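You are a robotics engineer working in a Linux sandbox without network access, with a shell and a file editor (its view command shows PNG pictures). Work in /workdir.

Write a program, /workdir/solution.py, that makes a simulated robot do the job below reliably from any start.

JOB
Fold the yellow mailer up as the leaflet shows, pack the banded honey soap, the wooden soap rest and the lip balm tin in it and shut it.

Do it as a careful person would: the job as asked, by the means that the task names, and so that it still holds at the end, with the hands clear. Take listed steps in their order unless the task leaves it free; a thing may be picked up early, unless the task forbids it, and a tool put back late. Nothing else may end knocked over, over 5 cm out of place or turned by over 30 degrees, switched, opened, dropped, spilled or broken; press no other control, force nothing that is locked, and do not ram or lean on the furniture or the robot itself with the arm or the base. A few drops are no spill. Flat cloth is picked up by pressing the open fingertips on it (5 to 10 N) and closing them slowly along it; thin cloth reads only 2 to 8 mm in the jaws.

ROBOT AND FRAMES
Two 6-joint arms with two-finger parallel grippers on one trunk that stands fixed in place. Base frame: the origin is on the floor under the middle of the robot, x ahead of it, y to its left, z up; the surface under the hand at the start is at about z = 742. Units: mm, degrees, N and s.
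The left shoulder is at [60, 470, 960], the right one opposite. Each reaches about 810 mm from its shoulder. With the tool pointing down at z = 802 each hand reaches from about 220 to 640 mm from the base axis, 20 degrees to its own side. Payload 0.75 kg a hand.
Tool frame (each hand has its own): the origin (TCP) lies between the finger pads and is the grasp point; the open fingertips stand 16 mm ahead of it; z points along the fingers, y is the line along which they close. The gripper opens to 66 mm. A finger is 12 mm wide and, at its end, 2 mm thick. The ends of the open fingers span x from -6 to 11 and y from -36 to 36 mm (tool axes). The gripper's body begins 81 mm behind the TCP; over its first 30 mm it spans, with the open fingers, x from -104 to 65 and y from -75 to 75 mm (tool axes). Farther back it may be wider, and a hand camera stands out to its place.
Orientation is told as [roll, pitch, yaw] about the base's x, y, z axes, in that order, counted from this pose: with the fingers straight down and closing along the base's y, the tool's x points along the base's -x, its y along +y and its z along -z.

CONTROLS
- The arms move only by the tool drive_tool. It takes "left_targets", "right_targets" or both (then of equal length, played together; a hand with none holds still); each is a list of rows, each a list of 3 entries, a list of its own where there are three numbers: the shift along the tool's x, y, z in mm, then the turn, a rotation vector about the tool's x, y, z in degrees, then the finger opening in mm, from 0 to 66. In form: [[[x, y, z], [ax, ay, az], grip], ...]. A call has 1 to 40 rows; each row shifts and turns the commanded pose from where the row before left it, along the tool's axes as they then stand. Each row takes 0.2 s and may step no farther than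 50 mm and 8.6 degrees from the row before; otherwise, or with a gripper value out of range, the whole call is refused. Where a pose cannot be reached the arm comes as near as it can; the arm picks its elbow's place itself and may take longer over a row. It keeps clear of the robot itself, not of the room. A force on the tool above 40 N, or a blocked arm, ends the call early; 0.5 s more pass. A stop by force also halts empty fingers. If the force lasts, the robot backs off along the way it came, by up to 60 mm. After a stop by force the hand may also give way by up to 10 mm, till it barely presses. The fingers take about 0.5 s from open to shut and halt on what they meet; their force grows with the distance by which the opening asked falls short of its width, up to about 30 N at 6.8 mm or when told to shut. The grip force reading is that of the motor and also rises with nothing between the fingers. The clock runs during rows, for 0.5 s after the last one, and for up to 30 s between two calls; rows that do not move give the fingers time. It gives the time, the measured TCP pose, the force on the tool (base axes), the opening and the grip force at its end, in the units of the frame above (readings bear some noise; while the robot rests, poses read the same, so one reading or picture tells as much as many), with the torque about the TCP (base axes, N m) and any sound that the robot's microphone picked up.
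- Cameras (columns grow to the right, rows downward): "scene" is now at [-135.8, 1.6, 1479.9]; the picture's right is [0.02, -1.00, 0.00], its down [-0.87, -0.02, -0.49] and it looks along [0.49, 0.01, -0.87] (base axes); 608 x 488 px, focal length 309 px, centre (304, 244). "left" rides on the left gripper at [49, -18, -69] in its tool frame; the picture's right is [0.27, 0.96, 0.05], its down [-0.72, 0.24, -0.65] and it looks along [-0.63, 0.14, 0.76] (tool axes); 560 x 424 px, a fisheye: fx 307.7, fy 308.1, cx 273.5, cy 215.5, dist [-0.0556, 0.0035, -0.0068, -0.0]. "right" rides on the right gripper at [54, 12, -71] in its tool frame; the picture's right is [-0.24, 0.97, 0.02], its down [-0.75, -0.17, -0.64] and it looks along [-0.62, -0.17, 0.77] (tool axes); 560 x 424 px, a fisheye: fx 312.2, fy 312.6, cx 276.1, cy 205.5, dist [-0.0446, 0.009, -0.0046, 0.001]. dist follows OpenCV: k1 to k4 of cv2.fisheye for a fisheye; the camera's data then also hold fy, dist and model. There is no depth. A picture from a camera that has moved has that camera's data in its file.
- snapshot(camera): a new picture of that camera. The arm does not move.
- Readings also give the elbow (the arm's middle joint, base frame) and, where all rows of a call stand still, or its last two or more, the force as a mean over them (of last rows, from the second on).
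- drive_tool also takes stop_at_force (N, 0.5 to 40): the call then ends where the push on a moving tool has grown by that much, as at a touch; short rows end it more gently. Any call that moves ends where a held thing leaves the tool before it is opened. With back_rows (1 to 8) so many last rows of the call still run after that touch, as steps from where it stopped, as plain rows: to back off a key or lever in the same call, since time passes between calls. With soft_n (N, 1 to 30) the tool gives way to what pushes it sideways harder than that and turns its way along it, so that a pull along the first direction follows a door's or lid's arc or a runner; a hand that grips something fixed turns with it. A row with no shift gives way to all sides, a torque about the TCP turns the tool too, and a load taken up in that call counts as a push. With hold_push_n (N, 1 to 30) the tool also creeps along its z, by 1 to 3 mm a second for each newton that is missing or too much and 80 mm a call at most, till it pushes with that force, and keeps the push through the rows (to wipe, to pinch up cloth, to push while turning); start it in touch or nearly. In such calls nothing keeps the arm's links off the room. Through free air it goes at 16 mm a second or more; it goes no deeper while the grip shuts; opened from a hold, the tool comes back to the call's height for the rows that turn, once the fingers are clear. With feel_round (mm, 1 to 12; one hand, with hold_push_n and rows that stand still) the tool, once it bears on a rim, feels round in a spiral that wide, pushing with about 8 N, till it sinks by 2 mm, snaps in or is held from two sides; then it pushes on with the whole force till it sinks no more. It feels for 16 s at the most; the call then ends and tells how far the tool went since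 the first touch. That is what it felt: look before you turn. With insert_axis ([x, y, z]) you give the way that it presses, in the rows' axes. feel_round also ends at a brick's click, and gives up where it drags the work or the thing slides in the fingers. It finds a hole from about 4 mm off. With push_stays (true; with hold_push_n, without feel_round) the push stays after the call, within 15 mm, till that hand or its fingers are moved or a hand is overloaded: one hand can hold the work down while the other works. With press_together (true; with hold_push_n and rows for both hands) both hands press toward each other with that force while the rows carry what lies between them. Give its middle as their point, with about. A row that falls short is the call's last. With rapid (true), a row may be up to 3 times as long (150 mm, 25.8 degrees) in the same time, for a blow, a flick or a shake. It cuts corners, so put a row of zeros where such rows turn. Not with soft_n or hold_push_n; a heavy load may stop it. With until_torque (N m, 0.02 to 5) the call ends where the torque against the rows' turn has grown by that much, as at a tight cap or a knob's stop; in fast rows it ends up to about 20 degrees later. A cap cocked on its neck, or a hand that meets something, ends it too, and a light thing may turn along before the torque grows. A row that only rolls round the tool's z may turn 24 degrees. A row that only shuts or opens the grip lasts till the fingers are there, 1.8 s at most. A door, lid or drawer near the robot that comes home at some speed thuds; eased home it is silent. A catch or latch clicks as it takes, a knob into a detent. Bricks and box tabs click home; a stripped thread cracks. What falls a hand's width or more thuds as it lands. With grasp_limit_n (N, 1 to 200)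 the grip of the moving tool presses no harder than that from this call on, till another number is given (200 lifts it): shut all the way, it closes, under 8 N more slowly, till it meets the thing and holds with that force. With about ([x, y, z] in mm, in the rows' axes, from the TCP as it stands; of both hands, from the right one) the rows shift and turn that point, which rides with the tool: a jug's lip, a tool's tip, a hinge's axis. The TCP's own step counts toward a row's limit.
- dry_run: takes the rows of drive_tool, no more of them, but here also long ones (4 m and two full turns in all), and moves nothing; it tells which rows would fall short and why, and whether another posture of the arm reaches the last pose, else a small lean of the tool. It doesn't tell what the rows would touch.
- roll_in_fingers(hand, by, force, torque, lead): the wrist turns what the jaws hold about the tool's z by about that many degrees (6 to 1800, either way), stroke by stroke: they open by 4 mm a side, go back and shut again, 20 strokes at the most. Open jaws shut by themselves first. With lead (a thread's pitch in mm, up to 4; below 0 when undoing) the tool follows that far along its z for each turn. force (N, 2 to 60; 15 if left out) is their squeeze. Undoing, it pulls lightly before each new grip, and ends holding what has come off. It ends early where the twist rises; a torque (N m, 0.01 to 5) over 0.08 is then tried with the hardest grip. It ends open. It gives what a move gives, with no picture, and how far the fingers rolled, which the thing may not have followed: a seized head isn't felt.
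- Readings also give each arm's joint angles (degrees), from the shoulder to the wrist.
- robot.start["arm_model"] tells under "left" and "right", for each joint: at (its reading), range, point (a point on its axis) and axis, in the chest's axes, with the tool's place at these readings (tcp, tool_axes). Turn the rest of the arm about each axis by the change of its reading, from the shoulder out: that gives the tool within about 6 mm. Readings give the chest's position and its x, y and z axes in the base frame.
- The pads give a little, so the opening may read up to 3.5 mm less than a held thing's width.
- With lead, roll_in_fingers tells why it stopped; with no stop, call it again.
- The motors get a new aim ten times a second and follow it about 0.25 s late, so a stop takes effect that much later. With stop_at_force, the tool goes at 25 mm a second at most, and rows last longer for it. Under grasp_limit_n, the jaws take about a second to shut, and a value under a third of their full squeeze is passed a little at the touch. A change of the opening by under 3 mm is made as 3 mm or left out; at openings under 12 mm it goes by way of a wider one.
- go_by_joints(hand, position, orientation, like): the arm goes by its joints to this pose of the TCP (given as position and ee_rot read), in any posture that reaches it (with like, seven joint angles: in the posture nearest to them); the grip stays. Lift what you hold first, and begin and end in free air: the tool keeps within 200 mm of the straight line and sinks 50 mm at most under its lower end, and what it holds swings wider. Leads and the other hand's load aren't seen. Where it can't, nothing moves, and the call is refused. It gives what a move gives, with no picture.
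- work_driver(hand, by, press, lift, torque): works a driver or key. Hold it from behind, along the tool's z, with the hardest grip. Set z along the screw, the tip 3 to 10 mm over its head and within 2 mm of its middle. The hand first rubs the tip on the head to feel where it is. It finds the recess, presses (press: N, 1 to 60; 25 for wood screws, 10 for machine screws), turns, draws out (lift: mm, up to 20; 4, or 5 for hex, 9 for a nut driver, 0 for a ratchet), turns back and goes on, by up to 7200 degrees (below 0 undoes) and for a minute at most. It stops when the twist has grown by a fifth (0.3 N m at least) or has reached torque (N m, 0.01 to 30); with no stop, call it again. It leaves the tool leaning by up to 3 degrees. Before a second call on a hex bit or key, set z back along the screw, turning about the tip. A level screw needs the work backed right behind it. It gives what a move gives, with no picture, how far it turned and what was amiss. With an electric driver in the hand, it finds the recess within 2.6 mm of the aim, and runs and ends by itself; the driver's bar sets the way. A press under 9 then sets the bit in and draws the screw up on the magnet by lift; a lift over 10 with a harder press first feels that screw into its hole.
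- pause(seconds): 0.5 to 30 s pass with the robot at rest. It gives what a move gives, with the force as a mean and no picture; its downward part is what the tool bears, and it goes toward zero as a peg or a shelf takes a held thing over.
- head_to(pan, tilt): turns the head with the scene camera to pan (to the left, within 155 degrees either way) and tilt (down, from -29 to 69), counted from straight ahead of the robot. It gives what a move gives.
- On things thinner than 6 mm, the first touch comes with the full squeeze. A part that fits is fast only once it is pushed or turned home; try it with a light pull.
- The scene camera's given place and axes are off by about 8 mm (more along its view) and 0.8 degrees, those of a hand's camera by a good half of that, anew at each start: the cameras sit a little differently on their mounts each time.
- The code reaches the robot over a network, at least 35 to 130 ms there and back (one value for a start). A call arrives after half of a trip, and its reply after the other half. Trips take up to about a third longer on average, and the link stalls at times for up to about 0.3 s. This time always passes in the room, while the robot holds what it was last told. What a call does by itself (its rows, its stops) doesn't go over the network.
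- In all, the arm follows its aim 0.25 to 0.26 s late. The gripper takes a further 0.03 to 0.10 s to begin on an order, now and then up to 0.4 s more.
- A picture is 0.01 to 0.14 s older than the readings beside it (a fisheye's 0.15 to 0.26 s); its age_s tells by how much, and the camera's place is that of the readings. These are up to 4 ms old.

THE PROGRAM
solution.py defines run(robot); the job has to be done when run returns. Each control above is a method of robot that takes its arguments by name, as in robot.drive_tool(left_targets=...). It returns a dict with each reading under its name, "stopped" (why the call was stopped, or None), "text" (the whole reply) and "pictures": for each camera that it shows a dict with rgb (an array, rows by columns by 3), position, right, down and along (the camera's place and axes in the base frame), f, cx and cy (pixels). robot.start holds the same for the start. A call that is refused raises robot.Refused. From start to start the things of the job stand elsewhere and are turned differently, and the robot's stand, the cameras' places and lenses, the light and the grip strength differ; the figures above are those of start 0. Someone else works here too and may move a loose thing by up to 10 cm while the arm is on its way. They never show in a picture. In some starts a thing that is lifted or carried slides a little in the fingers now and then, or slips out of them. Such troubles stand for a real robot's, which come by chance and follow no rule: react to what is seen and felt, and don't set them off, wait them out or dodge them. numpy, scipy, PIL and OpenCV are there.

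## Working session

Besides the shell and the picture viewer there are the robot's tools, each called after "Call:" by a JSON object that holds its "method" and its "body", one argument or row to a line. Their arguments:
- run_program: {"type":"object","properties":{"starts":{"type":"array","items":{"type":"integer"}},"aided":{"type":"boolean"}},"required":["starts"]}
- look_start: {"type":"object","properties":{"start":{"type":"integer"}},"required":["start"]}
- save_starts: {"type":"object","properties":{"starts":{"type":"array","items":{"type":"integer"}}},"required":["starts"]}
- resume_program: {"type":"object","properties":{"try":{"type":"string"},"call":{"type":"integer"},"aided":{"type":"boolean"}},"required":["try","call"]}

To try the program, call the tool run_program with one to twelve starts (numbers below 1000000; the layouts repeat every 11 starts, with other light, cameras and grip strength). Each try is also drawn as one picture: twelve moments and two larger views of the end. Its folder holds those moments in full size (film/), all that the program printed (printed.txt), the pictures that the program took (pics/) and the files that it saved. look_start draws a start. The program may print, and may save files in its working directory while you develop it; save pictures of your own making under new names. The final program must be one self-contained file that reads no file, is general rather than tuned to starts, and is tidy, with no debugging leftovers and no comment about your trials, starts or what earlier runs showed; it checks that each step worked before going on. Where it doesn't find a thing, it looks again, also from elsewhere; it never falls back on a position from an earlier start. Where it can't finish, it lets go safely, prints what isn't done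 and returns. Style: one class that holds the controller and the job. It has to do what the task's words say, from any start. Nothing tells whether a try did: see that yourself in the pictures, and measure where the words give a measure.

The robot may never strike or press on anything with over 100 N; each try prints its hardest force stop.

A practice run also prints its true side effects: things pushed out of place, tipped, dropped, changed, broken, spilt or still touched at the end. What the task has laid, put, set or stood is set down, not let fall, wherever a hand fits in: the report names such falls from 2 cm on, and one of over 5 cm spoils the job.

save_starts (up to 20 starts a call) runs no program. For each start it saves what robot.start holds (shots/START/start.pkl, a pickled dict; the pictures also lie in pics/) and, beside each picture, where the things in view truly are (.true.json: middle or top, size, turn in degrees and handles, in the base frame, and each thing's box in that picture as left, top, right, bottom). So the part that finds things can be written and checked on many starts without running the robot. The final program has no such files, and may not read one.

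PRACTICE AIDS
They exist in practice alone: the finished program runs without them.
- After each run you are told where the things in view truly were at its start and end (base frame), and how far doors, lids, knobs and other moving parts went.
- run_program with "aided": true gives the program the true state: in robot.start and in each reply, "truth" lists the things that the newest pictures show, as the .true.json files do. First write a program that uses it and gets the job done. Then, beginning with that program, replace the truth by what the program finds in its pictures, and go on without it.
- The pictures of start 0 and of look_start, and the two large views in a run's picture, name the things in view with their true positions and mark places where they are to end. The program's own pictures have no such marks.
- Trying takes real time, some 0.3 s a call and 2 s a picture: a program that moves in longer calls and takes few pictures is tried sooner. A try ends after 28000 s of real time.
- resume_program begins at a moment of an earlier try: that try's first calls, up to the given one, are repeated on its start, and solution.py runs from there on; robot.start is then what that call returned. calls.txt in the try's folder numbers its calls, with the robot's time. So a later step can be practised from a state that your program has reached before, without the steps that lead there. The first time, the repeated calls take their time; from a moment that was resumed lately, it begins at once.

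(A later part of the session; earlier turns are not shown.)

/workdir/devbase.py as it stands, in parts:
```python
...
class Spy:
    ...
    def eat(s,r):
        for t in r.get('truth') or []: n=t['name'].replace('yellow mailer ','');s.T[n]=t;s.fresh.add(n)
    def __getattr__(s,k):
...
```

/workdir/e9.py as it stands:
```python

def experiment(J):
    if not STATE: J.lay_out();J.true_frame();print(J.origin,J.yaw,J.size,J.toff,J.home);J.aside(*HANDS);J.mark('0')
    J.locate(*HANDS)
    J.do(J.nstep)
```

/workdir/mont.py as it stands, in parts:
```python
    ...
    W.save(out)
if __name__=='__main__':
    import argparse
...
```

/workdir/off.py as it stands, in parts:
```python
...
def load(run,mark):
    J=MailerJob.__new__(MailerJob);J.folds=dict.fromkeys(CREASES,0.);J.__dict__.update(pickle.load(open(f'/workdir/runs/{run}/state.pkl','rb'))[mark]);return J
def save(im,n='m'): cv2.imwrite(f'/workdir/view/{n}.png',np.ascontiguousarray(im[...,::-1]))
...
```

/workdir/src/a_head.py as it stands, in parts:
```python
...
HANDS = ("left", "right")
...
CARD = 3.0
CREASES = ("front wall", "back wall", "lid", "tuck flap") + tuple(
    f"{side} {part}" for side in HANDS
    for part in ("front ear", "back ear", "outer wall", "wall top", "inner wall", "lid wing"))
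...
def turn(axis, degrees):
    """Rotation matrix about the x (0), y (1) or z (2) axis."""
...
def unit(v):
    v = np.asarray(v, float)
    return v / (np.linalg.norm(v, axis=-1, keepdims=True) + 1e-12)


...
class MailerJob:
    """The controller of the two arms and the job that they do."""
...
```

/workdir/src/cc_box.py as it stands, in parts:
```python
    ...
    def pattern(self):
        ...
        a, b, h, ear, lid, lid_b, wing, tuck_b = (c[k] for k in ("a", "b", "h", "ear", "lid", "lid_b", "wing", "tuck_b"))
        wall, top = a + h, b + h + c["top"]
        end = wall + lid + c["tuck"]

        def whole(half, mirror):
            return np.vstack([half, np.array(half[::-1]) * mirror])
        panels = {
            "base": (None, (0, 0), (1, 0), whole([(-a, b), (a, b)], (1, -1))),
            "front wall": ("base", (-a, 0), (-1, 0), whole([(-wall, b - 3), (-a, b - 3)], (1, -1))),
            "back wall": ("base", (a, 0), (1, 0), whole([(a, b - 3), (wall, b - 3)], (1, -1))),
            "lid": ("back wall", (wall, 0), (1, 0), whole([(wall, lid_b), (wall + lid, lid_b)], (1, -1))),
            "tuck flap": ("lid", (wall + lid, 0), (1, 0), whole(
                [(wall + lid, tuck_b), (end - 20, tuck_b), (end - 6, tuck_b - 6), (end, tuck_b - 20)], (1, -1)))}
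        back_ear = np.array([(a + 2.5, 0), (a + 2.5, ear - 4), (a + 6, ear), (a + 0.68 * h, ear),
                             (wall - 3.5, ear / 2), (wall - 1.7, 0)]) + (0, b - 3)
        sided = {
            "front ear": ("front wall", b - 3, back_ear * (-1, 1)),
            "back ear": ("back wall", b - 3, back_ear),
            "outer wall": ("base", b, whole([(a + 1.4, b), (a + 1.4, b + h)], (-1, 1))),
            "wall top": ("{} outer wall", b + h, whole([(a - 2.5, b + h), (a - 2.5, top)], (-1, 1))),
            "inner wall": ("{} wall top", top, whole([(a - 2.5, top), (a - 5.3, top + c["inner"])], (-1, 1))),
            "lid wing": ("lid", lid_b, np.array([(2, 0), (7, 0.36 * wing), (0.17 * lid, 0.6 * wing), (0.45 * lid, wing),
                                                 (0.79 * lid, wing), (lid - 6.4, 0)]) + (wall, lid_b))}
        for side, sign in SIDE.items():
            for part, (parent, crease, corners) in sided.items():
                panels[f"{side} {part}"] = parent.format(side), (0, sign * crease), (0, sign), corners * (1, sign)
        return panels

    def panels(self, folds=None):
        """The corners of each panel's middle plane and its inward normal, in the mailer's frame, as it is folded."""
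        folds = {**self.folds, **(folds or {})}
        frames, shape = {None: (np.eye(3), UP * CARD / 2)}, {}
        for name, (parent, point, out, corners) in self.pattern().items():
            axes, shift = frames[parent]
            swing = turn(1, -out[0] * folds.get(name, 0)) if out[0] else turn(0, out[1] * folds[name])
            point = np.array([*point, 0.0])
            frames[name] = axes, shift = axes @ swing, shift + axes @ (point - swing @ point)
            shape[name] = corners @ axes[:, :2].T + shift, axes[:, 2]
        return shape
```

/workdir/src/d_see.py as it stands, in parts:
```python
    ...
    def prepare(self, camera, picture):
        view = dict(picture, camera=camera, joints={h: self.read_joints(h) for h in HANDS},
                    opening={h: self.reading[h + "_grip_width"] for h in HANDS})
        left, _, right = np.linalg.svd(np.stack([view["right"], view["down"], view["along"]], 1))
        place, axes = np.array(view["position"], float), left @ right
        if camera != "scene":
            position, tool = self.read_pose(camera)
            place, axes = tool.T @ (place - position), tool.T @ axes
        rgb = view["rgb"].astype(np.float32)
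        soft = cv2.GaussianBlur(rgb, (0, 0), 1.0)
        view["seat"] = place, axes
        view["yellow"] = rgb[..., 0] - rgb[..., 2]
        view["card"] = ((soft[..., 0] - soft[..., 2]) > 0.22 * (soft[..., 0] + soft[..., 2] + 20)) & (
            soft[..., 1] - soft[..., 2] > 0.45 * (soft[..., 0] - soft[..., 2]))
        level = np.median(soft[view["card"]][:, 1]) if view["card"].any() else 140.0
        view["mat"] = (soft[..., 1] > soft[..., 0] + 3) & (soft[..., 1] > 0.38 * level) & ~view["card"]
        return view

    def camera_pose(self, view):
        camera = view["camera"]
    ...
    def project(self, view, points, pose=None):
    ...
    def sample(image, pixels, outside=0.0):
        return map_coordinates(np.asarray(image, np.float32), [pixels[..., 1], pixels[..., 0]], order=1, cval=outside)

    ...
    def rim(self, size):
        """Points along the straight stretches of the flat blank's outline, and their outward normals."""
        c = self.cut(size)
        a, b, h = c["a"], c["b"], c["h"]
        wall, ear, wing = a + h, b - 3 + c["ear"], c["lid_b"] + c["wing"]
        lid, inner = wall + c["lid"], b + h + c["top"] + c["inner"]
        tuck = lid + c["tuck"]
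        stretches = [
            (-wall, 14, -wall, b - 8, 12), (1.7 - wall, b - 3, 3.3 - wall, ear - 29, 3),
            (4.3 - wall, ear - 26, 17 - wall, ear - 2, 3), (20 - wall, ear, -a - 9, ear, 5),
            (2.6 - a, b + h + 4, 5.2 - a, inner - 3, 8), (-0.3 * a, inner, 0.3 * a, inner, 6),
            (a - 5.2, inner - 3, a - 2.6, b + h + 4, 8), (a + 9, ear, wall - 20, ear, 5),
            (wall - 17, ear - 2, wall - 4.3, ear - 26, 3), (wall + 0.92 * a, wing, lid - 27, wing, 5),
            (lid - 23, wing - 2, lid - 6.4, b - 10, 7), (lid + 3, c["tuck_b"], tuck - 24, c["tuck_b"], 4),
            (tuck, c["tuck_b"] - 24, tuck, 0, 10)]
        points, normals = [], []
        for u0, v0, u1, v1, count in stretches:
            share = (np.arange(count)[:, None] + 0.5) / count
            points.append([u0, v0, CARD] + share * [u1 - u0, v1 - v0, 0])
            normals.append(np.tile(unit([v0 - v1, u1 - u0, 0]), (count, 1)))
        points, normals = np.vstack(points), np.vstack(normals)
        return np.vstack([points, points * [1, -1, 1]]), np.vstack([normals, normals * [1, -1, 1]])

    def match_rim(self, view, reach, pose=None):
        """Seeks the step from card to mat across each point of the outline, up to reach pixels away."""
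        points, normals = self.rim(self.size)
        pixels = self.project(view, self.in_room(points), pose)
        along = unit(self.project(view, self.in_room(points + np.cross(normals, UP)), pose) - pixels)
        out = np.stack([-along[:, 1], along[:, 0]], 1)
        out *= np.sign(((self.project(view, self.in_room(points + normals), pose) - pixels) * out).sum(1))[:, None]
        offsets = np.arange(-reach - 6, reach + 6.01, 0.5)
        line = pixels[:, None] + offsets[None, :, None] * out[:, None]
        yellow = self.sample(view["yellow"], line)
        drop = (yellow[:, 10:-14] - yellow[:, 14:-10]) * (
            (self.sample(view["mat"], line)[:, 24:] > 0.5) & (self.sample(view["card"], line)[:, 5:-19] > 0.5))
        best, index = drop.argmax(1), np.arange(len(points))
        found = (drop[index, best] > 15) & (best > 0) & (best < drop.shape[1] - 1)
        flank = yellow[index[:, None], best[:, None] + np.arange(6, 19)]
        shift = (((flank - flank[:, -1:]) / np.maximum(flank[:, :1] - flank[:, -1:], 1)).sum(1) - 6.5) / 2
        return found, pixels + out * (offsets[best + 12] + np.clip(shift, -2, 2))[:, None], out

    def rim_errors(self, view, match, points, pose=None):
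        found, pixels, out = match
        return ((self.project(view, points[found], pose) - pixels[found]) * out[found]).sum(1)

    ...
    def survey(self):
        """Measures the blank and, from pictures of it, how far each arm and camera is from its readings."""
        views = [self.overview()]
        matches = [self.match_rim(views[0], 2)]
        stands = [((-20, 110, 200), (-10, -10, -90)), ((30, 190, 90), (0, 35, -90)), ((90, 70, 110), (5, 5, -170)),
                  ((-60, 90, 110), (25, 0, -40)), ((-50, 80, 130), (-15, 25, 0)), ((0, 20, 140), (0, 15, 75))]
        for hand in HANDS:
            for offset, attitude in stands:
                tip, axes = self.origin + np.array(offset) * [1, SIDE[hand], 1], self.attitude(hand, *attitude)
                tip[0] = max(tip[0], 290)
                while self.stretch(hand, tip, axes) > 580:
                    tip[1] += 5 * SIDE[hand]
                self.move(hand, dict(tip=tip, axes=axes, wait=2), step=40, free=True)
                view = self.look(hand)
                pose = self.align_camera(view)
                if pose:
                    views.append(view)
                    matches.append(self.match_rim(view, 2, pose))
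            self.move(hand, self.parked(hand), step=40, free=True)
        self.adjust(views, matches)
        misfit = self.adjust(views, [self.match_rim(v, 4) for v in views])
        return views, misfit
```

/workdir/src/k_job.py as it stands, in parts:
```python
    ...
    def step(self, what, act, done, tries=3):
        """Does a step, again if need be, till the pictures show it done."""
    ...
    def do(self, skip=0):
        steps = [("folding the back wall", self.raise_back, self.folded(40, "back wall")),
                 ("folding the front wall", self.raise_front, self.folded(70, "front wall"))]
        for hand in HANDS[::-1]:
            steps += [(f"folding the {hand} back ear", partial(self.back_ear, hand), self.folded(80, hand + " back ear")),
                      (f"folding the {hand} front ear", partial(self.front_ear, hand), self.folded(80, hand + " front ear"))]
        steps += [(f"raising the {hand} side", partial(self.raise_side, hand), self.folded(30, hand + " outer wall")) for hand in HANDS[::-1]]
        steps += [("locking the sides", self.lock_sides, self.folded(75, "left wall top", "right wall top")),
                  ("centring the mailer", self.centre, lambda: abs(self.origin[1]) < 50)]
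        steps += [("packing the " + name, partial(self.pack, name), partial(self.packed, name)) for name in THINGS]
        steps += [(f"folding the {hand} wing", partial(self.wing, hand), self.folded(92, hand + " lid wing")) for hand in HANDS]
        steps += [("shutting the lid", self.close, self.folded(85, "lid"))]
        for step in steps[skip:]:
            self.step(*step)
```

```bash
cd /workdir; ls runs | tail -4; cat > q <<'E'
#!/bin/bash
# summary of last N runs
for d in $(ls -d /workdir/runs/* | tail -${1:-1}); do echo "## ${d##*/}"; grep -E 'end:|EXC|HINDERED|!!|WRIST|^\[' $d/printed.txt | sed 's/  */ /g; s/\[ /[/g' | cut -c1-${2:-200}; done
E
chmod +x q; ./q 4
```

```text
059_start1
059_start2
059_start3
059_start9
## 059_start1
[390.3 75.7 741.9] 4.242778362415988 [213.4 100.2 58.6] (array([-0.7, 3.7, -2.1]), np.float64(0.24277836241598827)) [380. 67.2]
72 end: 
86 end: 
100 end: 
115 end: 
129 end: 
143 end: 
161 end: 
178 end: low=43
 !! 186 drive_tool ['stopped in row 7 (left hand): the force on the tool passed its limit at 42 N (the readings are from after the stop); the commanded pose is now the measured one']
186 HINDERED roll_side: L[11 85 63] m[0 0 0] F[1 -2 2] g42:2 <fp-0/liw 1> R[33 -111 26] m[11 -12 -3] F[1 0 1] g2:29 <fp6/rbe -1,fm0/rbe 1> box[9 -10 0] y-1 t0 liw=20 lwt=72
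EXC Unfinished('locking the sides did not work') [('experiment', 'J.do(J.nstep)'), ('do', 'self.step(*step)'), ('step', "MailerJob.step(s,what,act,done,tries);s.tr('end',["), ('step', 'raise Unfinishe
## 059_start2
[367.9 -5.1 739.8] -4.834900983797179 [191.9 110.6 62.2] (array([0.9, 1.9, -1.2]), np.float64(0.16509901620282097)) [380. 0.]
 !! 57 drive_tool ["left hand out of reach, approached as far as the arm can: row 6 (row 6: the arm would meet the robot's body; short by 10.0 mm and 1.0 degrees)"]
57 HINDERED raise_back: L[-94 -24 22] m[0 0 0] F[1 -1 2] g66:0 <rail/PLAT 8> R[98 -70 5] m[3 1 1] F[-2 -3 24] g0:22 <fp0/bw -1,fm3/bw -1> box[1 0 2] y0 t2 
 !! 58 drive_tool ["left hand out of reach, approached as far as the arm can: row 1 (row 1: the arm would meet the robot's body; short by 7.0 mm and 1.0 degrees)"]
58 HINDERED unhand: L[-95 -24 22] m[0 0 0] F[1 -1 0] g66:0 <rail/PLAT 7> R[98 -70 5] m[0 0 0] F[-3 -3 8] g0:22 <fp0/bw -1,fm-0/bw -1> box[1 0 2] y0 t2 
EXC Hindered('a hand was stopped on its way') [('move_both', 'try: MailerJob.move_both(s,st,step,free,**o)'), ('move_both', 'self.send({hand: self.plan(hand, path, step) for h'), ('send', 'r=MailerJob
## 059_start3
[379.6 10.4 739.6] 0.22199848841183312 [188.3 113. 54.2] (array([-5.4, 2.4, -1.4]), np.float64(0.22199848841183312)) [380. 1.1]
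73 end: 
87 end: 
101 end: 
115 end: 
129 end: 
144 end: 
162 end: row=45
179 end: low=46
 !! 188 drive_tool ['stopped in row 11 (left hand): the held thing left the tool; the commanded pose is now the measured one']
 !! 192 drive_tool ['heard: click, click']
 !! 201 drive_tool ['stopped in row 11 (right hand): the held thing left the tool; the commanded pose is now the measured one']
 !! 203 drive_tool ['stopped in row 11 (right hand): the held thing left the tool; the commanded pose is now the measured one']
 !! 207 drive_tool ['heard: click, click']
228 end: 
236 end: 
251 end: 
265 end: 
277 end: 
293 end: 
309 end: 
 !! 333 drive_tool ['stopped in row 6 (left hand): the held thing left the tool; the commanded pose is now the measured one']
EXC Unfinished('shutting the lid did not work') [('experiment', 'J.do(J.nstep)'), ('do', 'self.step(*step)'), ('step', "MailerJob.step(s,what,act,done,tries);s.tr('end',["), ('step', 'raise Unfinished
## 059_start9
[382. 91.7 730.1] 2.339057245273131 [214.8 111.2 62.1] (array([-2. , -2.3, -1.9]), np.float64(0.3390572452731311)) [380. 110.]
75 end: 
89 end: 
103 end: 
118 end: box[0 0 1] y0 t1 
 !! 126 drive_tool ['left hand out of reach, approached as far as the arm can: row 15 (row 15: joint 4 at its end (1 is at the shoulder); short by 3.0 mm and 2.0 degrees)']
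126 HINDERED fold_back_ear: L[36 106 35] m[0 0 0] F[0 0 0] g0:18 <fp15/lbe 1,fm-0/lbe 2> R[29 -42 4] m[1 1 0] F[0 0 26] g0:19 <fp-0/base 0,fm0/base 0> bw=61 lbe=98
 !! 127 drive_tool ['left hand out of reach, approached as far as the arm can: row 39 (row 39: joint 6 at its end (1 is at the shoulder); short by 3.0 mm and 2.0 degrees)']
127 HINDERED unhand: L[33 104 35] m[0 0 0] F[1 -1 -1] g0:18 <fp6/lbe -1,fm3/lbe 1> R[31 -45 74] m[0 0 0] F[0 1 -2] g40:0 <> box[3 -35 0] y1 t0 lbe=55
EXC Hindered('a hand was stopped on its way') [('move_both', 'try: MailerJob.move_both(s,st,step,free,**o)'), ('move_both', 'self.send({hand: self.plan(hand, path, step) for h'), ('send', 'r=MailerJob
```

```bash
cd /workdir && cat > s <<'E'
#!/bin/bash
# ./s run fromstep tostep [width]
awk -v a=$2 -v b=${3:-$2} '/^>> /{k=$2} k!="" && k>=a && k<=b && !/== mark/' /workdir/runs/$1/printed.txt | sed 's/  */ /g; s/\[ /[/g; s/ y0 t0//; s/ t0//; s/ <>//g; s/-0\b/0/g' | cut -c1-${4:-170}
E
chmod +x s; ./s 059_start3 15; ./s 059_start3 8 9;  ./s 059_start1 7 8
```

```text
>> 15 shutting the lid
312 hold_side: R[-25 -88 59] m[0 0 0] F[1 2 18] g46:0 <fp0/row 2,fp0/rwt 1,fp0/riw 2,fm0/rfe 3,fm0/row 3,fm0/rwt 1,fm0/riw 2> 
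317 bend_tuck: L[56 17 165] m[-3 -2 1] F[-3 2 8] g2:33 <fp0/tf -1,fm0/tf 0> bw=88 lid=-5 tf=91
319 bend_tuck: L[2 50 216] m[-4 0 2] F[1 -2 -1] g40:0 box[0 0 0] y-1 lid=-1 tf=52
328 shut_lid: L[16 2 115] m[34 22 11] F[7 -3 8] g39:2 <rail90/tf 1,fp72/tf 0,fm0/lid 0> box[2 2 0] y-2 bw=91 lid=19 tf=35
329 shut_lid: L[16 3 112] m[38 22 17] F[8 -4 9] g39:4 <rail90/tf 0,fm0/lid -1> box[2 2 0] y-2 
330 shut_lid: L[17 3 110] m[42 22 25] F[8 -1 13] g39:4 <rail90/tf -1,fm0/lid -1> box[2 2 0] y-2 tf=41
331 shut_lid: L[21 2 102] m[48 21 29] F[8 -2 17] g40:8 <rail90/tf -1,fp78/tf 1,fm0/lid -1,fm66/tf 0> box[2 2 0] y-2 tf=58
332 shut_lid: L[14 2 98] m[47 23 21] F[10 3 15] g51:25 <rail90/tf 0,fp78/tf -1,fm0/lid -1> box[2 2 0] y-2 lid=21 tf=52
 !! 333 drive_tool ['stopped in row 6 (left hand): the held thing left the tool; the commanded pose is now the measured one']
335 shut_lid: L[-29 -10 89] m[16 10 12] F[-3 2 2] g66:0 <rail90/lid 0,rail90/tf -1,fm0/lid 0> box[-49 -1 0] y-2 lid=8 tf=76
336 shut_lid: L[-24 -12 86] m[23 7 26] F[0 2 16] g66:0 <rail90/lid -1,rail90/tf -1,fp78/tf -1> box[-48 -1 3] y-2 t4 bw=89 lid=16
337 shut_lid: L[-24 -12 84] m[23 7 24] F[-2 4 31] g66:0 <rail90/lid 0,rail90/tf -1,fp78/tf -1> box[-47 -1 3] y-2 t4 lid=19 tf=74
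340 aside: L[-41 269 174] m[9 8 9] F[1 -2 -1] g66:0 R[-26 -266 168] m[-2 3 3] F[2 2 0] g66:0 box[-45 -1 0] y-1 lid=7 tf=51
EXC Unfinished('shutting the lid did not work') [('experiment', 'J.do(J.nstep)'), ('do', 'self.step(*step)'), ('step', "MailerJob.step(s,what,act,done,tries);s.tr('end',[
. 
>> 8 locking the sides
181 back_wall: R[26 -93 27] m[0 -1 -2] F[2 3 3] g2:33 <fp3/rbe -1,fm0/rbe 1> box[1 -2 0] y-1 bw=91
185 roll_side: L[-4 105 68] m[2 3 0] F[-3 4 4] g66:0 <fp0/liw 1> box[1 -6 0] liw=19 low=91 lwt=43
186 roll_side: L[-2 92 46] m[4 -1 1] F[-1 2 4] g66:0 <fp0/liw 0> box[1 -6 0] lwt=94
187 roll_side: L[-5 75 15] m[1 -3 2] F[1 -2 3] g36:0 <fp0/liw 0,fm0/low 1> box[0 -4 0] lfe=91 liw=49 lwt=99
 !! 188 drive_tool ['stopped in row 11 (left hand): the held thing left the tool; the commanded pose is now the measured one']
189 lock_side: L[-6 90 15] m[0 -1 1] F[3 -3 1] g10:3 <fp0/liw -1,fm0/low 1> box[0 -2 0] lbe=90 liw=109 lwt=69
190 lock_side: L[-13 96 11] m[-7 5 -9] F[1 -2 1] g10:1 <fp0/lfe 3,fp0/liw -1,fm0/low 2> box[-4 4 0] liw=103 lwt=78 rbe=88
191 lock_side: L[-13 97 11] m[-7 6 -9] F[2 -2 2] g10:2 <fp0/lfe 2,fp42/lwt 3,fp6/liw -1,fm0/low 2> box[-3 4 0] y-1 liw=100 lwt=80
 !! 192 drive_tool ['heard: click, click']
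192 lock_side: L[-15 97 11] m[-9 6 -9] F[0 -2 1] g10:1 <fp0/lfe 2,fp3/liw -1,fm0/low 2> box[-4 4 0] y-1 
193 lock_side: L[-10 94 11] m[-4 3 -5] F[-2 2 7] g8:22 <fp0/lfe 2,fp42/lwt 2,fp3/liw -1,fm0/low 1> box[0 2 0] y-2 
194 unhand: R[27 -89 101] m[1 0 -3] F[1 -1 -2] g40:0 box[0 2 0] y-2 
199 roll_side: R[-3 -106 67] m[3 -3 -1] F[-3 -5 2] g65:0 <fm0/riw 0> box[1 0 0] y1 rbe=91 riw=12 row=90 rwt=53
200 roll_side: R[-2 -93 46] m[4 1 0] F[0 -1 3] g66:0 <fm0/riw 1> box[1 0 0] y1 rwt=97
 !! 201 drive_tool ['stopped in row 11 (right hand): the held thing left the tool; the commanded pose is now the measured one']
202 roll_side: R[-7 -76 13] m[-1 2 -1] F[1 1 1] g36:1 <fp0/rfe 2,fp0/row -1,fm0/riw 1> rfe=90 riw=50 rwt=99
 !! 203 drive_tool ['stopped in row 11 (right hand): the held thing left the tool; the commanded pose is now the measured one']
204 lock_side: R[-10 -91 14] m[-4 0 0] F[0 1 1] g10:2 <fp0/rfe 2,fp0/row -1,fp39/rwt 2,fm0/riw 1> box[-2 -1 0] riw=109 rwt=69
205 lock_side: R[-15 -95 13] m[-9 -3 -7] F[0 2 0] g10:1 <fp0/rfe 2,fp0/row -1,fp39/rwt 2,fm0/riw 1> box[-6 -4 0] riw=104 rwt=76
206 lock_side: R[-16 -94 13] m[-10 -2 -7] F[0 2 1] g10:1 <fp0/rfe 2,fp0/row -1,fp42/rwt 2,fm0/riw 1> box[-4 -3 0] riw=101 rwt=79
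 !! 207 drive_tool ['heard: click, click']
207 lock_side: R[-17 -94 13] m[-11 -3 -7] F[0 1 1] g10:1 <fp0/rfe 2,fp0/row -1,fp42/rwt 1,fm0/riw 1> box[-4 -4 0] 
208 lock_side: R[-11 -91 12] m[-5 0 -4] F[1 0 6] g8:22 <fp0/rfe 1,fp3/row -1,fp42/rwt 1,fm0/riw 1> box[0 -1 0] y1 riw=99 rwt=82
209 unhand: L[-9 86 98] m[0 -3 7] F[1 0 -2] g40:0 R[-11 -89 90] m[-5 2 -1] F[1 0 -1] g40:0 box[0 -1 0] y1 
210 aside: L[-70 261 173] m[0 -1 8] F[3 -1 0] g66:0 R[-29 -263 168] m[-3 4 3] F[3 1 -1] g66:0 box[0 -1 0] y1 
215 _wall_top: L[-14 86 57] m[-2 -1 0] F[2 -3 14] g0:26 <fp0/low 2,fp0/lwt 0,fp0/liw 0,fm0/low 2,fm0/lwt 0,fm0/liw 0> liw=91 lwt=90
222 _wall_top: R[-14 -84 56] m[-2 3 -1] F[-1 1 17] g0:26 <fp0/row 2,fp0/rwt 0,fp0/riw 0,fm0/row 3,fm0/rwt 0,fm0/riw 0> riw=86 rwt=94
228 end: 
>> 9 centring the mailer
230 ront_wall: L[-59 43 31] m[-2 -1 1] F[-1 2 4] g2:33 <fp0/fw 0,fm3/fw -1> 
231 ront_wall: L[-58 43 30] m[-2 -1 1] F[1 -4 4] g2:33 <fp0/fw 0,fm0/fw -1> 
232 unhand: L[-56 45 104] m[1 1 0] F[0 0 -2] g40:0 
236 end: 
>> 7 raising the left side
163 ront_wall: R[-54 -59 30] m[2 -3 -4] F[1 3 -2] g2:29 <fp0/fw 0,fm0/fw -1> box[1 -2 1] y0 t1 fw=79
164 ront_wall: R[-55 -61 28] m[1 -4 -6] F[1 3 1] g2:29 <fp0/fw 1,fm3/fw -1> box[0 -4 0] y-1 
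168 aise_side: R[-53 -56 59] m[1 -3 -3] F[1 1 -3] g2:28 L[-15 239 4] m[-1 1 0] F[-1 0 2] g0:22 box[-1 1 17] y1 t14 bw=64 fw=65
169 aise_side: L[-13 227 3] m[2 5 -1] F[-1 4 1] g0:23 <fm12/liw 0> box[0 -1 16] y0 t15 
170 aise_side: R[-50 -62 29] m[1 -5 -5] F[0 -1 6] g2:29 <fp0/fw 0,fm0/fw -1> L[-13 222 12] m[2 2 0] F[0 1 -2] g0:22 <fm12/liw 0> box[0 -4 0] fw=88 liw=4 low=7 lwt=5
171 aise_side: L[-9 101 89] m[1 3 -2] F[-1 3 2] g0:22 <fp0/liw 1,fm0/liw 0> box[2 -5 0] y-1 low=86 lwt=19
172 aise_side: R[-48 -61 29] m[0 -5 -5] F[-5 -6 7] g2:29 <fp0/fw 0,fm0/fw -1> box[2 -5 0] y-1 fw=93
173 aise_side: L[-12 237 141] m[-2 0 0] F[0 0 -2] g0:23 box[2 -5 0] y-1 liw=1 lwt=11
174 unhand: R[-47 -60 104] m[1 -3 -5] F[0 0 -1] g40:0 box[2 -5 0] y-1 
178 end: low=43
>> 8 locking the sides
180 back_wall: R[23 -106 26] m[3 -3 -3] F[3 2 1] g2:30 <fp9/rbe -1,fm0/rbe 1> box[0 -4 0] y-1 bw=91
184 roll_side: L[-4 117 71] m[2 6 -3] F[-2 4 2] g65:0 <fp0/liw 0> liw=10 low=90 lwt=57
185 roll_side: L[3 104 61] m[8 2 12] F[-7 9 21] g64:0 <fp0/liw 0> box[3 -3 0] liw=23 lwt=69
 !! 186 drive_tool ['stopped in row 7 (left hand): the force on the tool passed its limit at 42 N (the readings are from after the stop); the commanded pose is now the me
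186 HINDERED roll_side: L[11 85 63] m[0 0 0] F[1 -2 2] g42:2 <fp0/liw 1> R[33 -111 26] m[11 -12 -3] F[1 0 1] g2:29 <fp6/rbe -1,fm0/rbe 1> box[9 -10 0] y-1 liw=20 lwt=72
 apart (53, 'rail', 'rail')
187 unhand: L[7 89 134] m[-4 4 -4] F[1 0 -2] g40:0 R[31 -109 99] m[10 -10 -5] F[0 0 -2] g40:0 box[8 -22 0] y1 liw=8 lwt=39 row=44
EXC Unfinished('locking the sides did not work') [('experiment', 'J.do(J.nstep)'), ('do', 'self.step(*step)'), ('step', "MailerJob.step(s,what,act,done,tries);s.tr('end',
. 
```

```bash
cd /workdir
cat > t.py <<'E'
from off import *
V=pickle.load(open('runs/059_start3/views.pkl','rb'))
G={}
for v in V:
    if 'group' in v: G.setdefault(v['group'],[]).append(v)
print({g:(vs[0]['step'],len(vs)) for g,vs in G.items()})
rows=[]
for g in (87,179,309):
    r=[cv2.resize(G[g][0]['rgb'][150:309,200:410],(560,424),interpolation=cv2.INTER_CUBIC)]+[v['rgb'][::-1,::-1] for v in G[g][1:]]
    rows.append(np.hstack(r))
save(np.vstack(rows))
E
python3 t.py
```

```text
{48: (0, 3), 52: (0, 2), 73: (0, 3), 77: (1, 2), 87: (1, 3), 92: (2, 2), 101: (2, 3), 106: (3, 2), 115: (3, 3), 120: (4, 2), 129: (4, 3), 135: (5, 2), 144: (5, 3), 150: (6, 2), 162: (6, 3), 167: (7, 2), 179: (7, 3), 183: (8, 2), 197: (8, 2), 213: (8, 3), 220: (8, 3), 228: (8, 3), 236: (9, 3), 251: (10, 3), 265: (11, 3), 277: (12, 3), 282: (13, 2), 293: (13, 3), 298: (14, 2), 309: (14, 3), 314: (15, 2), 322: (15, 2), 343: (15, 3)}
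```

View /workdir/view/m.png

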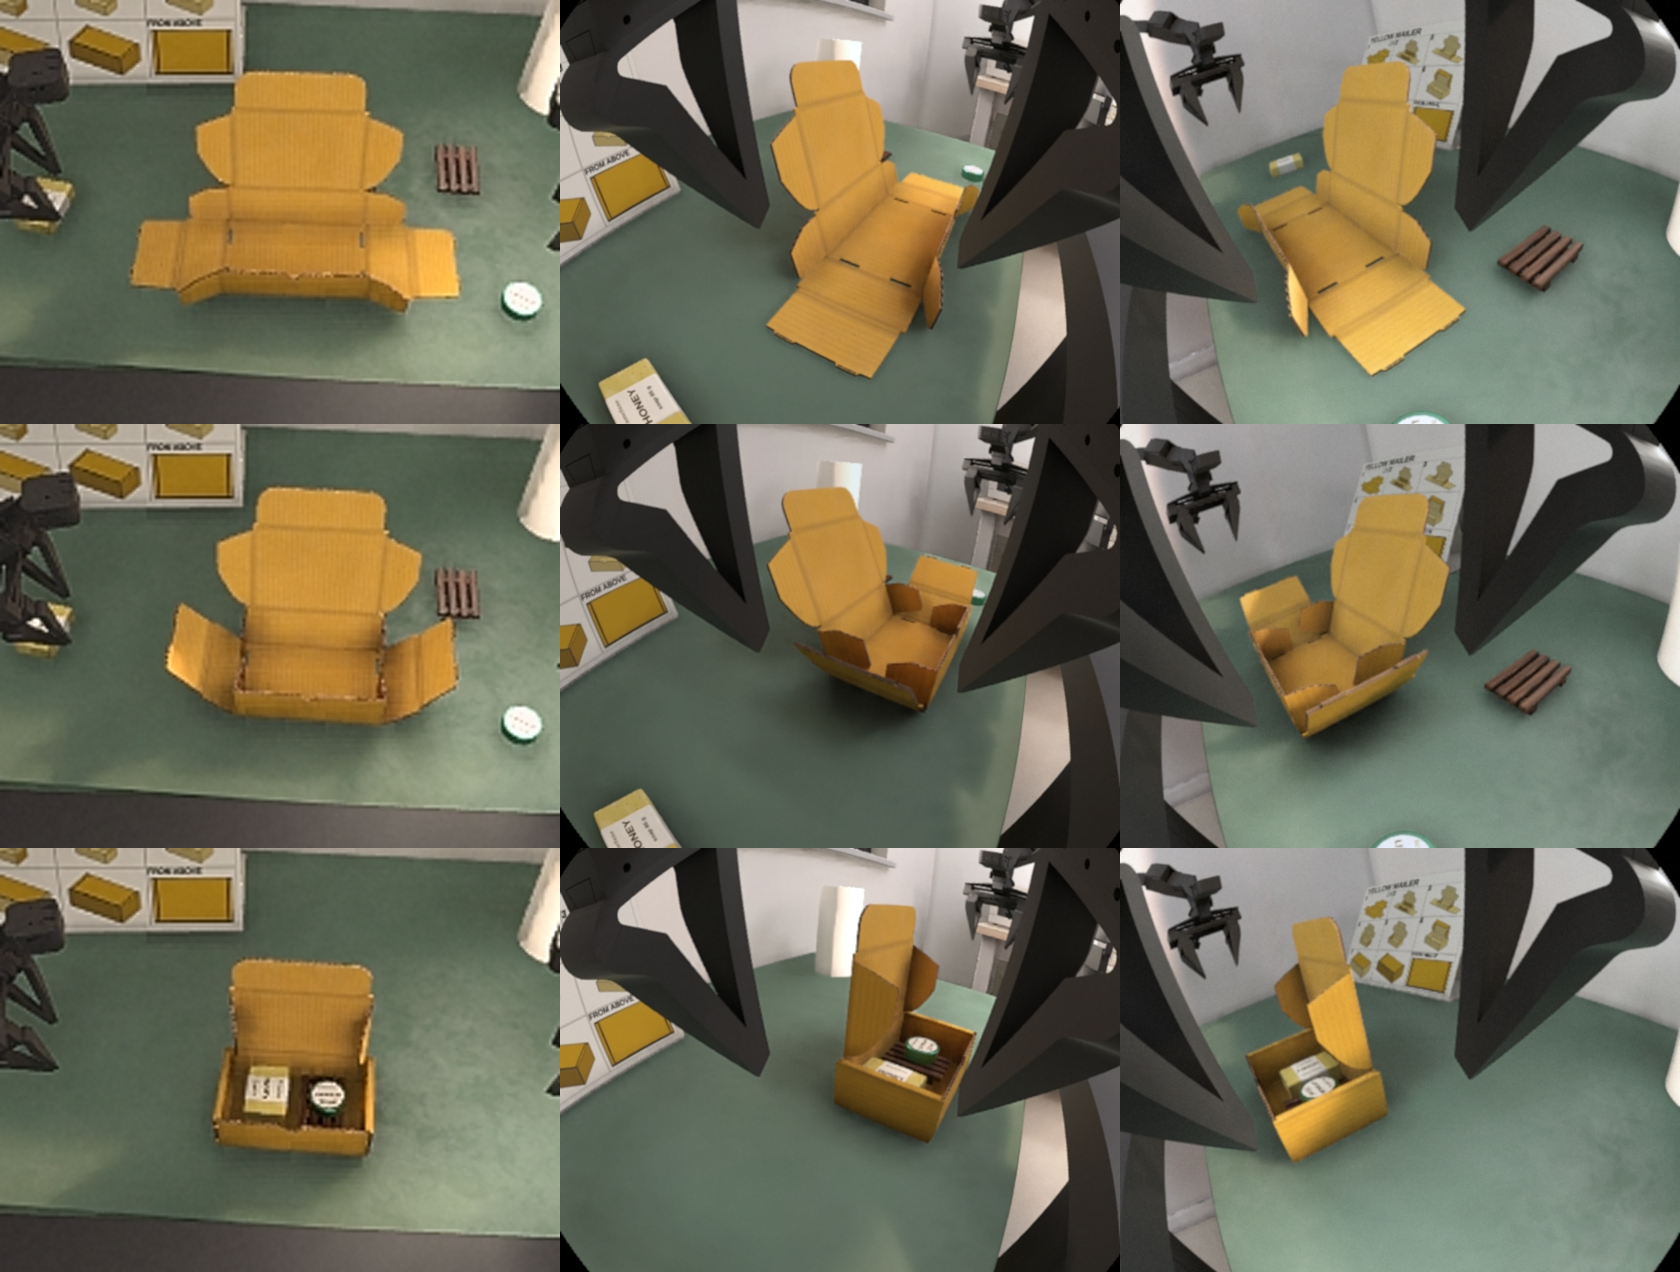

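```bash
cd /workdir && python3 - <<'E'
s=open('src/cc_box.py').read()
i=s.index('    def panels')
open('hull.py','a').write('''def _panels(self,folds=None):
    f={**self.folds,**(folds or {})};keep=self.origin;self.origin=np.zeros(3)
    if getattr(self,'_sz',None)!=tuple(self.size): self.model=self.make_model();self._sz=tuple(self.size)
    A,S=self.frames(np.r_[0,0,0,[f[n] for n in CREASES]]);self.origin=keep
    return {n:(p[3]@a[:,:2].T+s,a[:,2]) for (n,p),a,s in zip(self.model['pattern'].items(),A,S)}
MailerJob.panels=_panels
''')
s=s[:i]+'''    def make_model(self):
        """Points round each panel of the blank, with the edge's direction and outward normal, and the panels' bounds."""
        pattern, rows = self.pattern(), []
        bounds = np.zeros((len(pattern), 8, 3))
        for panel, (_, _, _, corners) in enumerate(pattern.values()):
            for k, (start, end) in enumerate(zip(corners, np.roll(corners, -1, 0))):
                along, length = unit(end - start), np.linalg.norm(end - start)
                out = along[::-1] * (1, -1)
                out *= np.sign(out @ (start - corners.mean(0)))
                bounds[panel, k] = *out, -out @ start
                count = int(length / 11) + 1
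                rows += [(panel, share and length / count, *(start + share * (end - start)), *along, *out)
                         for share in np.r_[0, (np.arange(count) + 0.5) / count]]
        rows = np.array(rows)
        return dict(pattern=pattern, bounds=bounds, panel=rows[:, 0].astype(int), length=rows[:, 1], flat=rows[:, 2:].reshape(-1, 3, 2))

    def frames(self, state):
        """Each panel's axes and shift in the base frame. state holds x, y, yaw and the creases' angles."""
        folds = dict(zip(CREASES, state[3:]), base=0.0)
        frames = {None: (turn(2, state[2]), np.r_[state[:2], self.origin[2] + CARD / 2])}
        for name, (parent, point, out, _) in self.model["pattern"].items():
            axes, shift = frames[parent]
            swung = axes @ (turn(1, -out[0] * folds[name]) if out[0] else turn(0, out[1] * folds[name]))
            frames[name] = swung, shift + (axes - swung)[:, :2] @ point
        del frames[None]
        return [np.array(part) for part in zip(*frames.values())]

    def outline(self, frames):
        """The model's points, the edges' directions and outward normals and the panels' normals, in the base frame."""
        axes, shift = (part[self.model["panel"]] for part in frames)
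        points, along, out = np.einsum("nij,nkj->kni", axes[:, :, :2], self.model["flat"])
        return points + shift, along, out, axes[:, :, 2]

    def first_hit(self, frames, eye, rays):
        """How far each ray runs before it meets a panel."""
        axes, shift = frames
        start, way = np.einsum("pi,pij->pj", eye - shift, axes), rays @ axes
        far = -start[:, 2:] / (way[..., 2] + 1e-9)
        spots = start[:, None, :2] + far[..., None] * way[..., :2]
        bounds = self.model["bounds"]
        inside = (spots @ bounds[..., :2].transpose(0, 2, 1) + bounds[:, None, :, 2] < 1).all(2)
        return np.where(inside & (far > 0), far, np.inf).min(0)
'''
open('src/cc_box.py','w').write(s)
s=open('src/d_see.py').read()
s=s.replace('''        return view

    def camera_pose''','''        view["clear"] = view["mat"] | (~view["card"] & (soft[..., 1] > 0.6 * level))
        view["shade"] = np.log(cv2.GaussianBlur(rgb[..., 0] + rgb[..., 1], (0, 0), 0.7) + 20)
        return view

    def camera_pose''')
s=s.replace("        return views, misfit\n","        self.model = self.make_model()\n        return views, misfit\n")
open('src/d_see.py','w').write(s.rstrip()+'\n\n')
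open('src/e_locate.py','w').write('''    # ------------------------------------------------------------------ the mailer as it is folded

    def edges(self, view, frames):
        """The panels' edges in a picture: which face bounds each, its pixel and outward normal, whether it shows and stands free."""
        pose = self.camera_pose(view)
        points, along, out, normal = self.outline(frames)
        rays, far = unit(points - pose[0]), np.linalg.norm(points - pose[0], axis=1)
        across = unit(np.cross(along, rays))
        across *= np.sign((across * out).sum(1) + 1e-9)[:, None]
        face = np.sign((across * normal).sum(1))[:, None] * CARD / 2
        pixels = self.project(view, points + face * normal, pose)
        outward = unit(self.project(view, points + face * normal + across, pose) - pixels)
        shows = (self.first_hit(frames, pose[0], rays) > far - 4) & (self.model["length"] > 0)
        free = shows & np.isinf(self.first_hit(frames, pose[0], unit(points + 4 * across - pose[0])))
        return face, pixels, outward, shows, free

    def cover(self, views, state):
        """How much card, less background, the mailer would cover in the pictures, in square mm."""
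        points, total = self.outline(self.frames(state))[0], 0.0
        for view in views:
            canvas = np.zeros(view["card"].shape, np.uint8)
            pixels = np.round(8 * self.project(view, points, view["pose"])).astype(np.int32)
            for corners in np.split(pixels, np.flatnonzero(np.diff(self.model["panel"])) + 1):
                cv2.fillPoly(canvas, [corners], 1, shift=3)
            covered = canvas.view(bool)
            total += view["scale"] ** 2 * (np.count_nonzero(covered & view["card"]) - np.count_nonzero(covered & view["clear"]))
        return total

    def likeness(self, views, state):
        """The cover, with a premium for edges that lie where the pictures' shade changes."""
        frames, total = self.frames(state), self.cover(views, state)
        for view in views:
            _, pixels, outward, shows, _ = self.edges(view, frames)
            shade = self.sample(view["shade"], pixels[shows, None] + np.linspace(-2, 2, 5)[:, None] * outward[shows, None])
            total += 6 * self.model["length"][shows] @ (np.minimum(np.ptp(shade, axis=1) / 0.25, 1) - 0.5)
        return total

    def match_edges(self, view, state, reach):
        """Seeks the step from card to background across the edges that stand free, up to reach pixels away."""
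        face, pixels, outward, _, free = self.edges(view, self.frames(state))
        found, pixels = self.seek_step(view, pixels, outward, reach, "clear")
        return face, (found & free, pixels, outward)

    def fit(self, views, state, loose):
        """Fits the mailer's place and its loose creases to the free edges. Also gives how many of them agree."""
        index, first = [0, 1, 2] + [3 + CREASES.index(name) for name in loose], state
        state = state.copy()

        def misses(p):
            state[index] = p
            points, _, _, normal = self.outline(self.frames(state))
            return np.concatenate([self.rim_errors(view, match, points + face * normal, view["pose"])
                                   for view, (face, match) in zip(views, matches)])
        for reach in (10, 6, 4):
            matches = [self.match_edges(view, state, round(reach / view["scale"]) + 1) for view in views]
            left = misses(least_squares(lambda p: np.r_[misses(p), (p - first[index]) / 8], state[index],
                                        loss="cauchy", f_scale=reach / 5, max_nfev=8).x)
        return state, np.count_nonzero(np.abs(left) < 1.5)

    def search(self, views, state, loose):
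        """Climbs to the state that covers the card best."""
        moves = np.eye(len(state))[[0, 1, 2] + [3 + CREASES.index(name) for name in loose if name in CREASES[:3]]]
        moves[2] /= 3
        best = self.cover(views, state)
        for size in (24, 12, 6, 3):
            for _ in range(12):
                before = best
                for move in np.vstack([moves, -moves]) * size:
                    score = self.cover(views, state + move)
                    if score > best + 30:
                        best, state = score, state + move
                if best == before:
                    break
        return state

    def interpret(self, views, loose, worked):
        for view in views:
            view["pose"] = self.camera_pose(view)
            view["scale"] = np.linalg.norm(view["pose"][0] - self.origin) / view["f"]
        state = self.search(views, np.r_[self.origin[:2], self.yaw, [self.folds[name] for name in CREASES]], loose)
        for _ in range(2):
            state, agreed = self.fit(views, state, loose)
            before = state
            for name in worked:
                mask = np.arange(len(state)) == 3 + CREASES.index(name)
                state = max([state] + [np.where(mask, angle, state) for angle in range(-60 if "ear" in name else -4, 130, 4)],
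                            key=lambda s: self.likeness(views, s) + 150 * (s is state))
            if state is before:
                break
        state, agreed = self.fit(views, state, loose)
        self.origin, self.yaw, self.folds = np.r_[state[:2], self.origin[2]], state[2], dict(zip(CREASES, state[3:]))
        return agreed

''')
s=open('src/d_see.py').read()
old=s[s.index("        offsets = np.arange(-reach - 6"):s.index("    def rim_errors")]
new='''        return (*self.seek_step(view, pixels, out, reach, "mat"), out)

    def seek_step(self, view, pixels, out, reach, beyond):
        """Seeks where the card ends along each line through these pixels. Gives which were found, and where."""
'''+old.replace('view["mat"]','view[beyond]').replace("np.arange(len(points))","np.arange(len(pixels))").replace("[:, None], out\n","[:, None]\n")
s=s.replace(old,new)
open('src/d_see.py','w').write(s)
E
cat > vt.py <<'E'
from off import *
import time
from multiprocessing import Pool
ab=lambda n:''.join(w[0] for w in n.split()) if n!='lid' else n
W=['front wall','back wall'];EARS=[f'{s} {e} ear' for s in HANDS for e in('front','back')]
SID=[f'{s} {e}' for s in HANDS for e in('outer wall','wall top')];LID=['lid','tuck flap','left lid wing','right lid wing']
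def groups(run):
    G={}
    for v in pickle.load(open(f'runs/{run}/views.pkl','rb')):
        if 'group' in v: G.setdefault(v['group'],[]).append(v)
    return G
def redo(J,v):
    J.read_joints=lambda h:v['joints'][h];w=J.prepare('scene',v);return dict(w,**{k:v[k] for k in('camera','joints','seat','opening')})
def draw(J,vs):
    out=[]
    for v in vs:
        st=np.r_[J.origin[:2],J.yaw,[J.folds[n] for n in CREASES]];_,px,_,sh,fr=J.edges(v,J.frames(st));k=4 if v['camera']=='scene' else 2
        im=cv2.resize(v['rgb'],None,fx=k,fy=k,interpolation=cv2.INTER_CUBIC)
        for p,f in zip(px[sh],fr[sh]): cv2.circle(im,tuple(np.round((p+.5)*k-.5).astype(int).tolist()),1,(255,0,0) if f else (0,0,255),-1)
        c=np.clip((px.mean(0)*k).astype(int),300,np.array(im.shape[1::-1])-300);im=im[c[1]-300:c[1]+300,c[0]-280:c[0]+280];out.append(im if k==4 else im[::-1,::-1])
    return np.hstack(out)
def test(run,show=()):
    J=load(run,'0');J.model=J.make_model();G=groups(run);o=f'## {run}\n';ims=[];prev=dict(J.folds)
    for g,vs in G.items():
        v=vs[0];k=v['step'];T=v['truth'];tf={n:T[n]['now'] for n in CREASES if n in T}
        J.origin,J.yaw=v['state']['origin'].copy(),v['state']['yaw'];J.folds=dict(v['state']['folds'])
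        if k<6: loose=W+EARS;worked=W+EARS
        elif k<8: loose=W+SID;worked=W+SID[::2]
        elif k<13:
            J.folds.update(tf);loose=['back wall','lid']+(SID if k==8 and tf['right wall top']<45 else []);worked=[]
            loose=[n for n in loose if not(n.startswith('left') and tf['left wall top']>45)]
        else: loose=LID;worked=LID
        if show and g not in show: continue
        vs=[redo(J,x) for x in vs];t=time.time();n=J.interpret(vs,loose,worked);t=time.time()-t
        m=T['yellow mailer'];e=J.origin-m['centre']-v['toff'][0];ey=J.yaw-m['yaw']-90-v['toff'][1]
        o+=f"{k}/{g} n{n} {t:.0f}s {e[0]:.1f} {e[1]:.1f} y{ey:.1f} "+' '.join(f'{ab(c)}{J.folds[c]:.0f}/{tf[c]:.0f}' for c in tf if abs(J.folds[c]-tf[c])>(1.5 if c in W else 4))+(f" TILT{m['tilt']}" if m['tilt'] else '')+'; '
        if g in show: ims.append(draw(J,vs))
    if ims: save(np.vstack([np.pad(i,((0,0),(0,1680-i.shape[1]),(0,0))) for i in ims]))
    return o
if __name__=='__main__':
    if sys.argv[-1].isdigit(): print(test(sys.argv[1],list(map(int,sys.argv[2:]))))
    else: print(*Pool(4).map(test,sys.argv[1:]),sep='\n')
E
nproc; OMP_NUM_THREADS=1 python3 vt.py 059_start1 059_start3 059_start9
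```

```text
2
## 059_start1
0/47 n383 3s 0.8 -0.1 y0.2 rfe4/0; 0/51 n274 3s -0.3 -0.2 y0.1 rfe-4/0; 0/72 n423 5s 0.3 0.4 y0.6 ; 1/76 n260 4s 0.1 0.0 y0.6 fw58/56 rfe-6/-1 rbe84/0; 1/86 n417 5s 0.4 0.4 y0.3 ; 2/91 n304 2s 1.4 1.7 y-0.1 lbe-5/-0; 2/100 n429 6s 0.4 1.1 y0.0 fw80/83 rbe98/91; 3/105 n285 4s 1.6 3.0 y0.1 fw77/75 lbe129/-0 rbe96/91; 3/115 n414 6s 0.5 0.7 y0.6 rfe108/94 rbe99/91; 4/120 n260 2s -0.7 0.1 y0.6 rfe109/94; 4/129 n436 5s 0.1 0.8 y0.8 rfe109/94 rbe100/91; 5/134 n259 2s -1.4 -0.8 y0.5 fw77/75 rfe103/94 rbe102/91; 5/143 n420 3s -0.1 0.6 y0.6 rfe110/94 rbe100/91; 6/149 n275 1s 0.9 1.5 y-0.4 ; 6/161 n451 2s 0.1 0.8 y0.3 fw85/93 lwt8/0; 7/166 n244 1s -1.2 -0.5 y0.3 fw81/80 row50/45 rwt-9/2; 7/178 n441 2s -0.2 1.6 y-0.1 fw85/93; 8/182 n255 0s -1.2 -1.2 y0.5 rwt-3/2; 8/191 n412 0s 0.1 1.2 y0.1 bw78/91; 
## 059_start3
0/48 n367 5s 0.6 0.3 y0.0 fw2/0; 0/52 n232 4s 0.5 -0.1 y-0.1 fw2/0; 0/73 n423 5s -0.4 0.6 y0.7 fw60/57; 1/77 n272 4s 0.1 0.8 y0.8 fw59/57; 1/87 n440 5s -0.3 1.1 y0.7 ; 2/92 n281 4s 0.8 2.1 y0.6 lbe-5/0; 2/101 n460 5s 0.3 1.2 y0.5 fw89/88 rbe99/91; 3/106 n270 3s 0.6 2.3 y0.4 fw77/75; 3/115 n445 5s 0.5 1.4 y0.4 fw77/75 rfe101/94 rbe97/91; 4/120 n253 3s 0.2 0.8 y0.3 fw78/75 rfe100/94; 4/129 n443 3s 0.6 1.1 y0.4 fw78/75 rfe104/94 rbe99/91; 5/135 n257 2s -0.6 0.1 y0.1 fw77/74 lbe97/92 rfe102/94 rbe99/91; 5/144 n431 3s -0.0 1.0 y0.9 fw77/74 lbe96/91 rfe103/94 rbe99/90; 6/150 n259 1s 0.5 1.6 y-0.1 ; 6/162 n465 2s 0.7 1.0 y0.7 fw84/90; 7/167 n247 1s -0.4 0.2 y0.5 fw81/79 rwt-2/6; 7/179 n442 2s 0.5 1.4 y0.5 fw88/90; 8/183 n259 0s -0.7 -0.3 y0.7 ; 8/197 n254 0s 1.0 2.4 y0.3 ; 8/213 n463 0s 0.3 1.3 y0.1 ; 8/220 n455 0s 0.6 1.6 y0.2 ; 8/228 n439 0s 0.4 1.3 y0.3 ; 9/236 n436 0s -0.7 1.4 y0.3 ; 10/251 n398 0s 0.7 1.1 y0.3 ; 11/265 n428 0s 0.4 1.3 y0.9 ; 12/277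 n417 0s 0.3 1.2 y0.9 ; 13/282 n260 1s -0.1 1.0 y0.7 ; 13/293 n418 2s 0.7 1.0 y0.7 llw112/102; 14/298 n270 1s 0.3 1.5 y0.4 llw111/102; 14/309 n434 2s 0.2 0.8 y0.2 tf4/-0 llw111/102 rlw107/102; 15/314 n286 1s -0.1 0.9 y0.1 llw65/102 rlw110/102; 15/322 n293 1s 0.1 0.9 y1.1 tf59/52 llw108/102; 15/343 n388 1s 0.2 1.1 y0.4 llw113/102 rlw106/102; 
## 059_start9
0/50 n413 5s 0.5 -0.1 y-0.1 ; 0/54 n270 2s 0.8 -1.1 y-0.0 ; 0/75 n452 5s 0.4 0.7 y-0.2 fw58/56; 1/79 n299 4s 0.9 -0.2 y-0.0 fw58/56; 1/89 n482 6s -0.1 0.6 y-0.6 ; 2/94 n298 4s -0.4 1.1 y-0.1 fw91/88 lbe-4/-0; 2/103 n489 6s 0.1 1.1 y-0.2 ; 3/108 n305 4s 0.8 2.5 y-0.8 fw78/74 bw58/60 TILT1; 3/118 n442 6s 0.5 0.6 y0.1 fw79/77 rfe84/92 TILT1; 4/123 n265 2s 0.7 -0.5 y0.1 rfe96/92; 
```

```bash
cd /workdir && OMP_NUM_THREADS=1 python3 vt.py 059_start1 143 178
```

```text
## 059_start1
5/143 n420 3s -0.1 0.6 y0.6 rfe110/94 rbe100/91; 7/178 n441 2s -0.2 1.6 y-0.1 fw85/93; 
```

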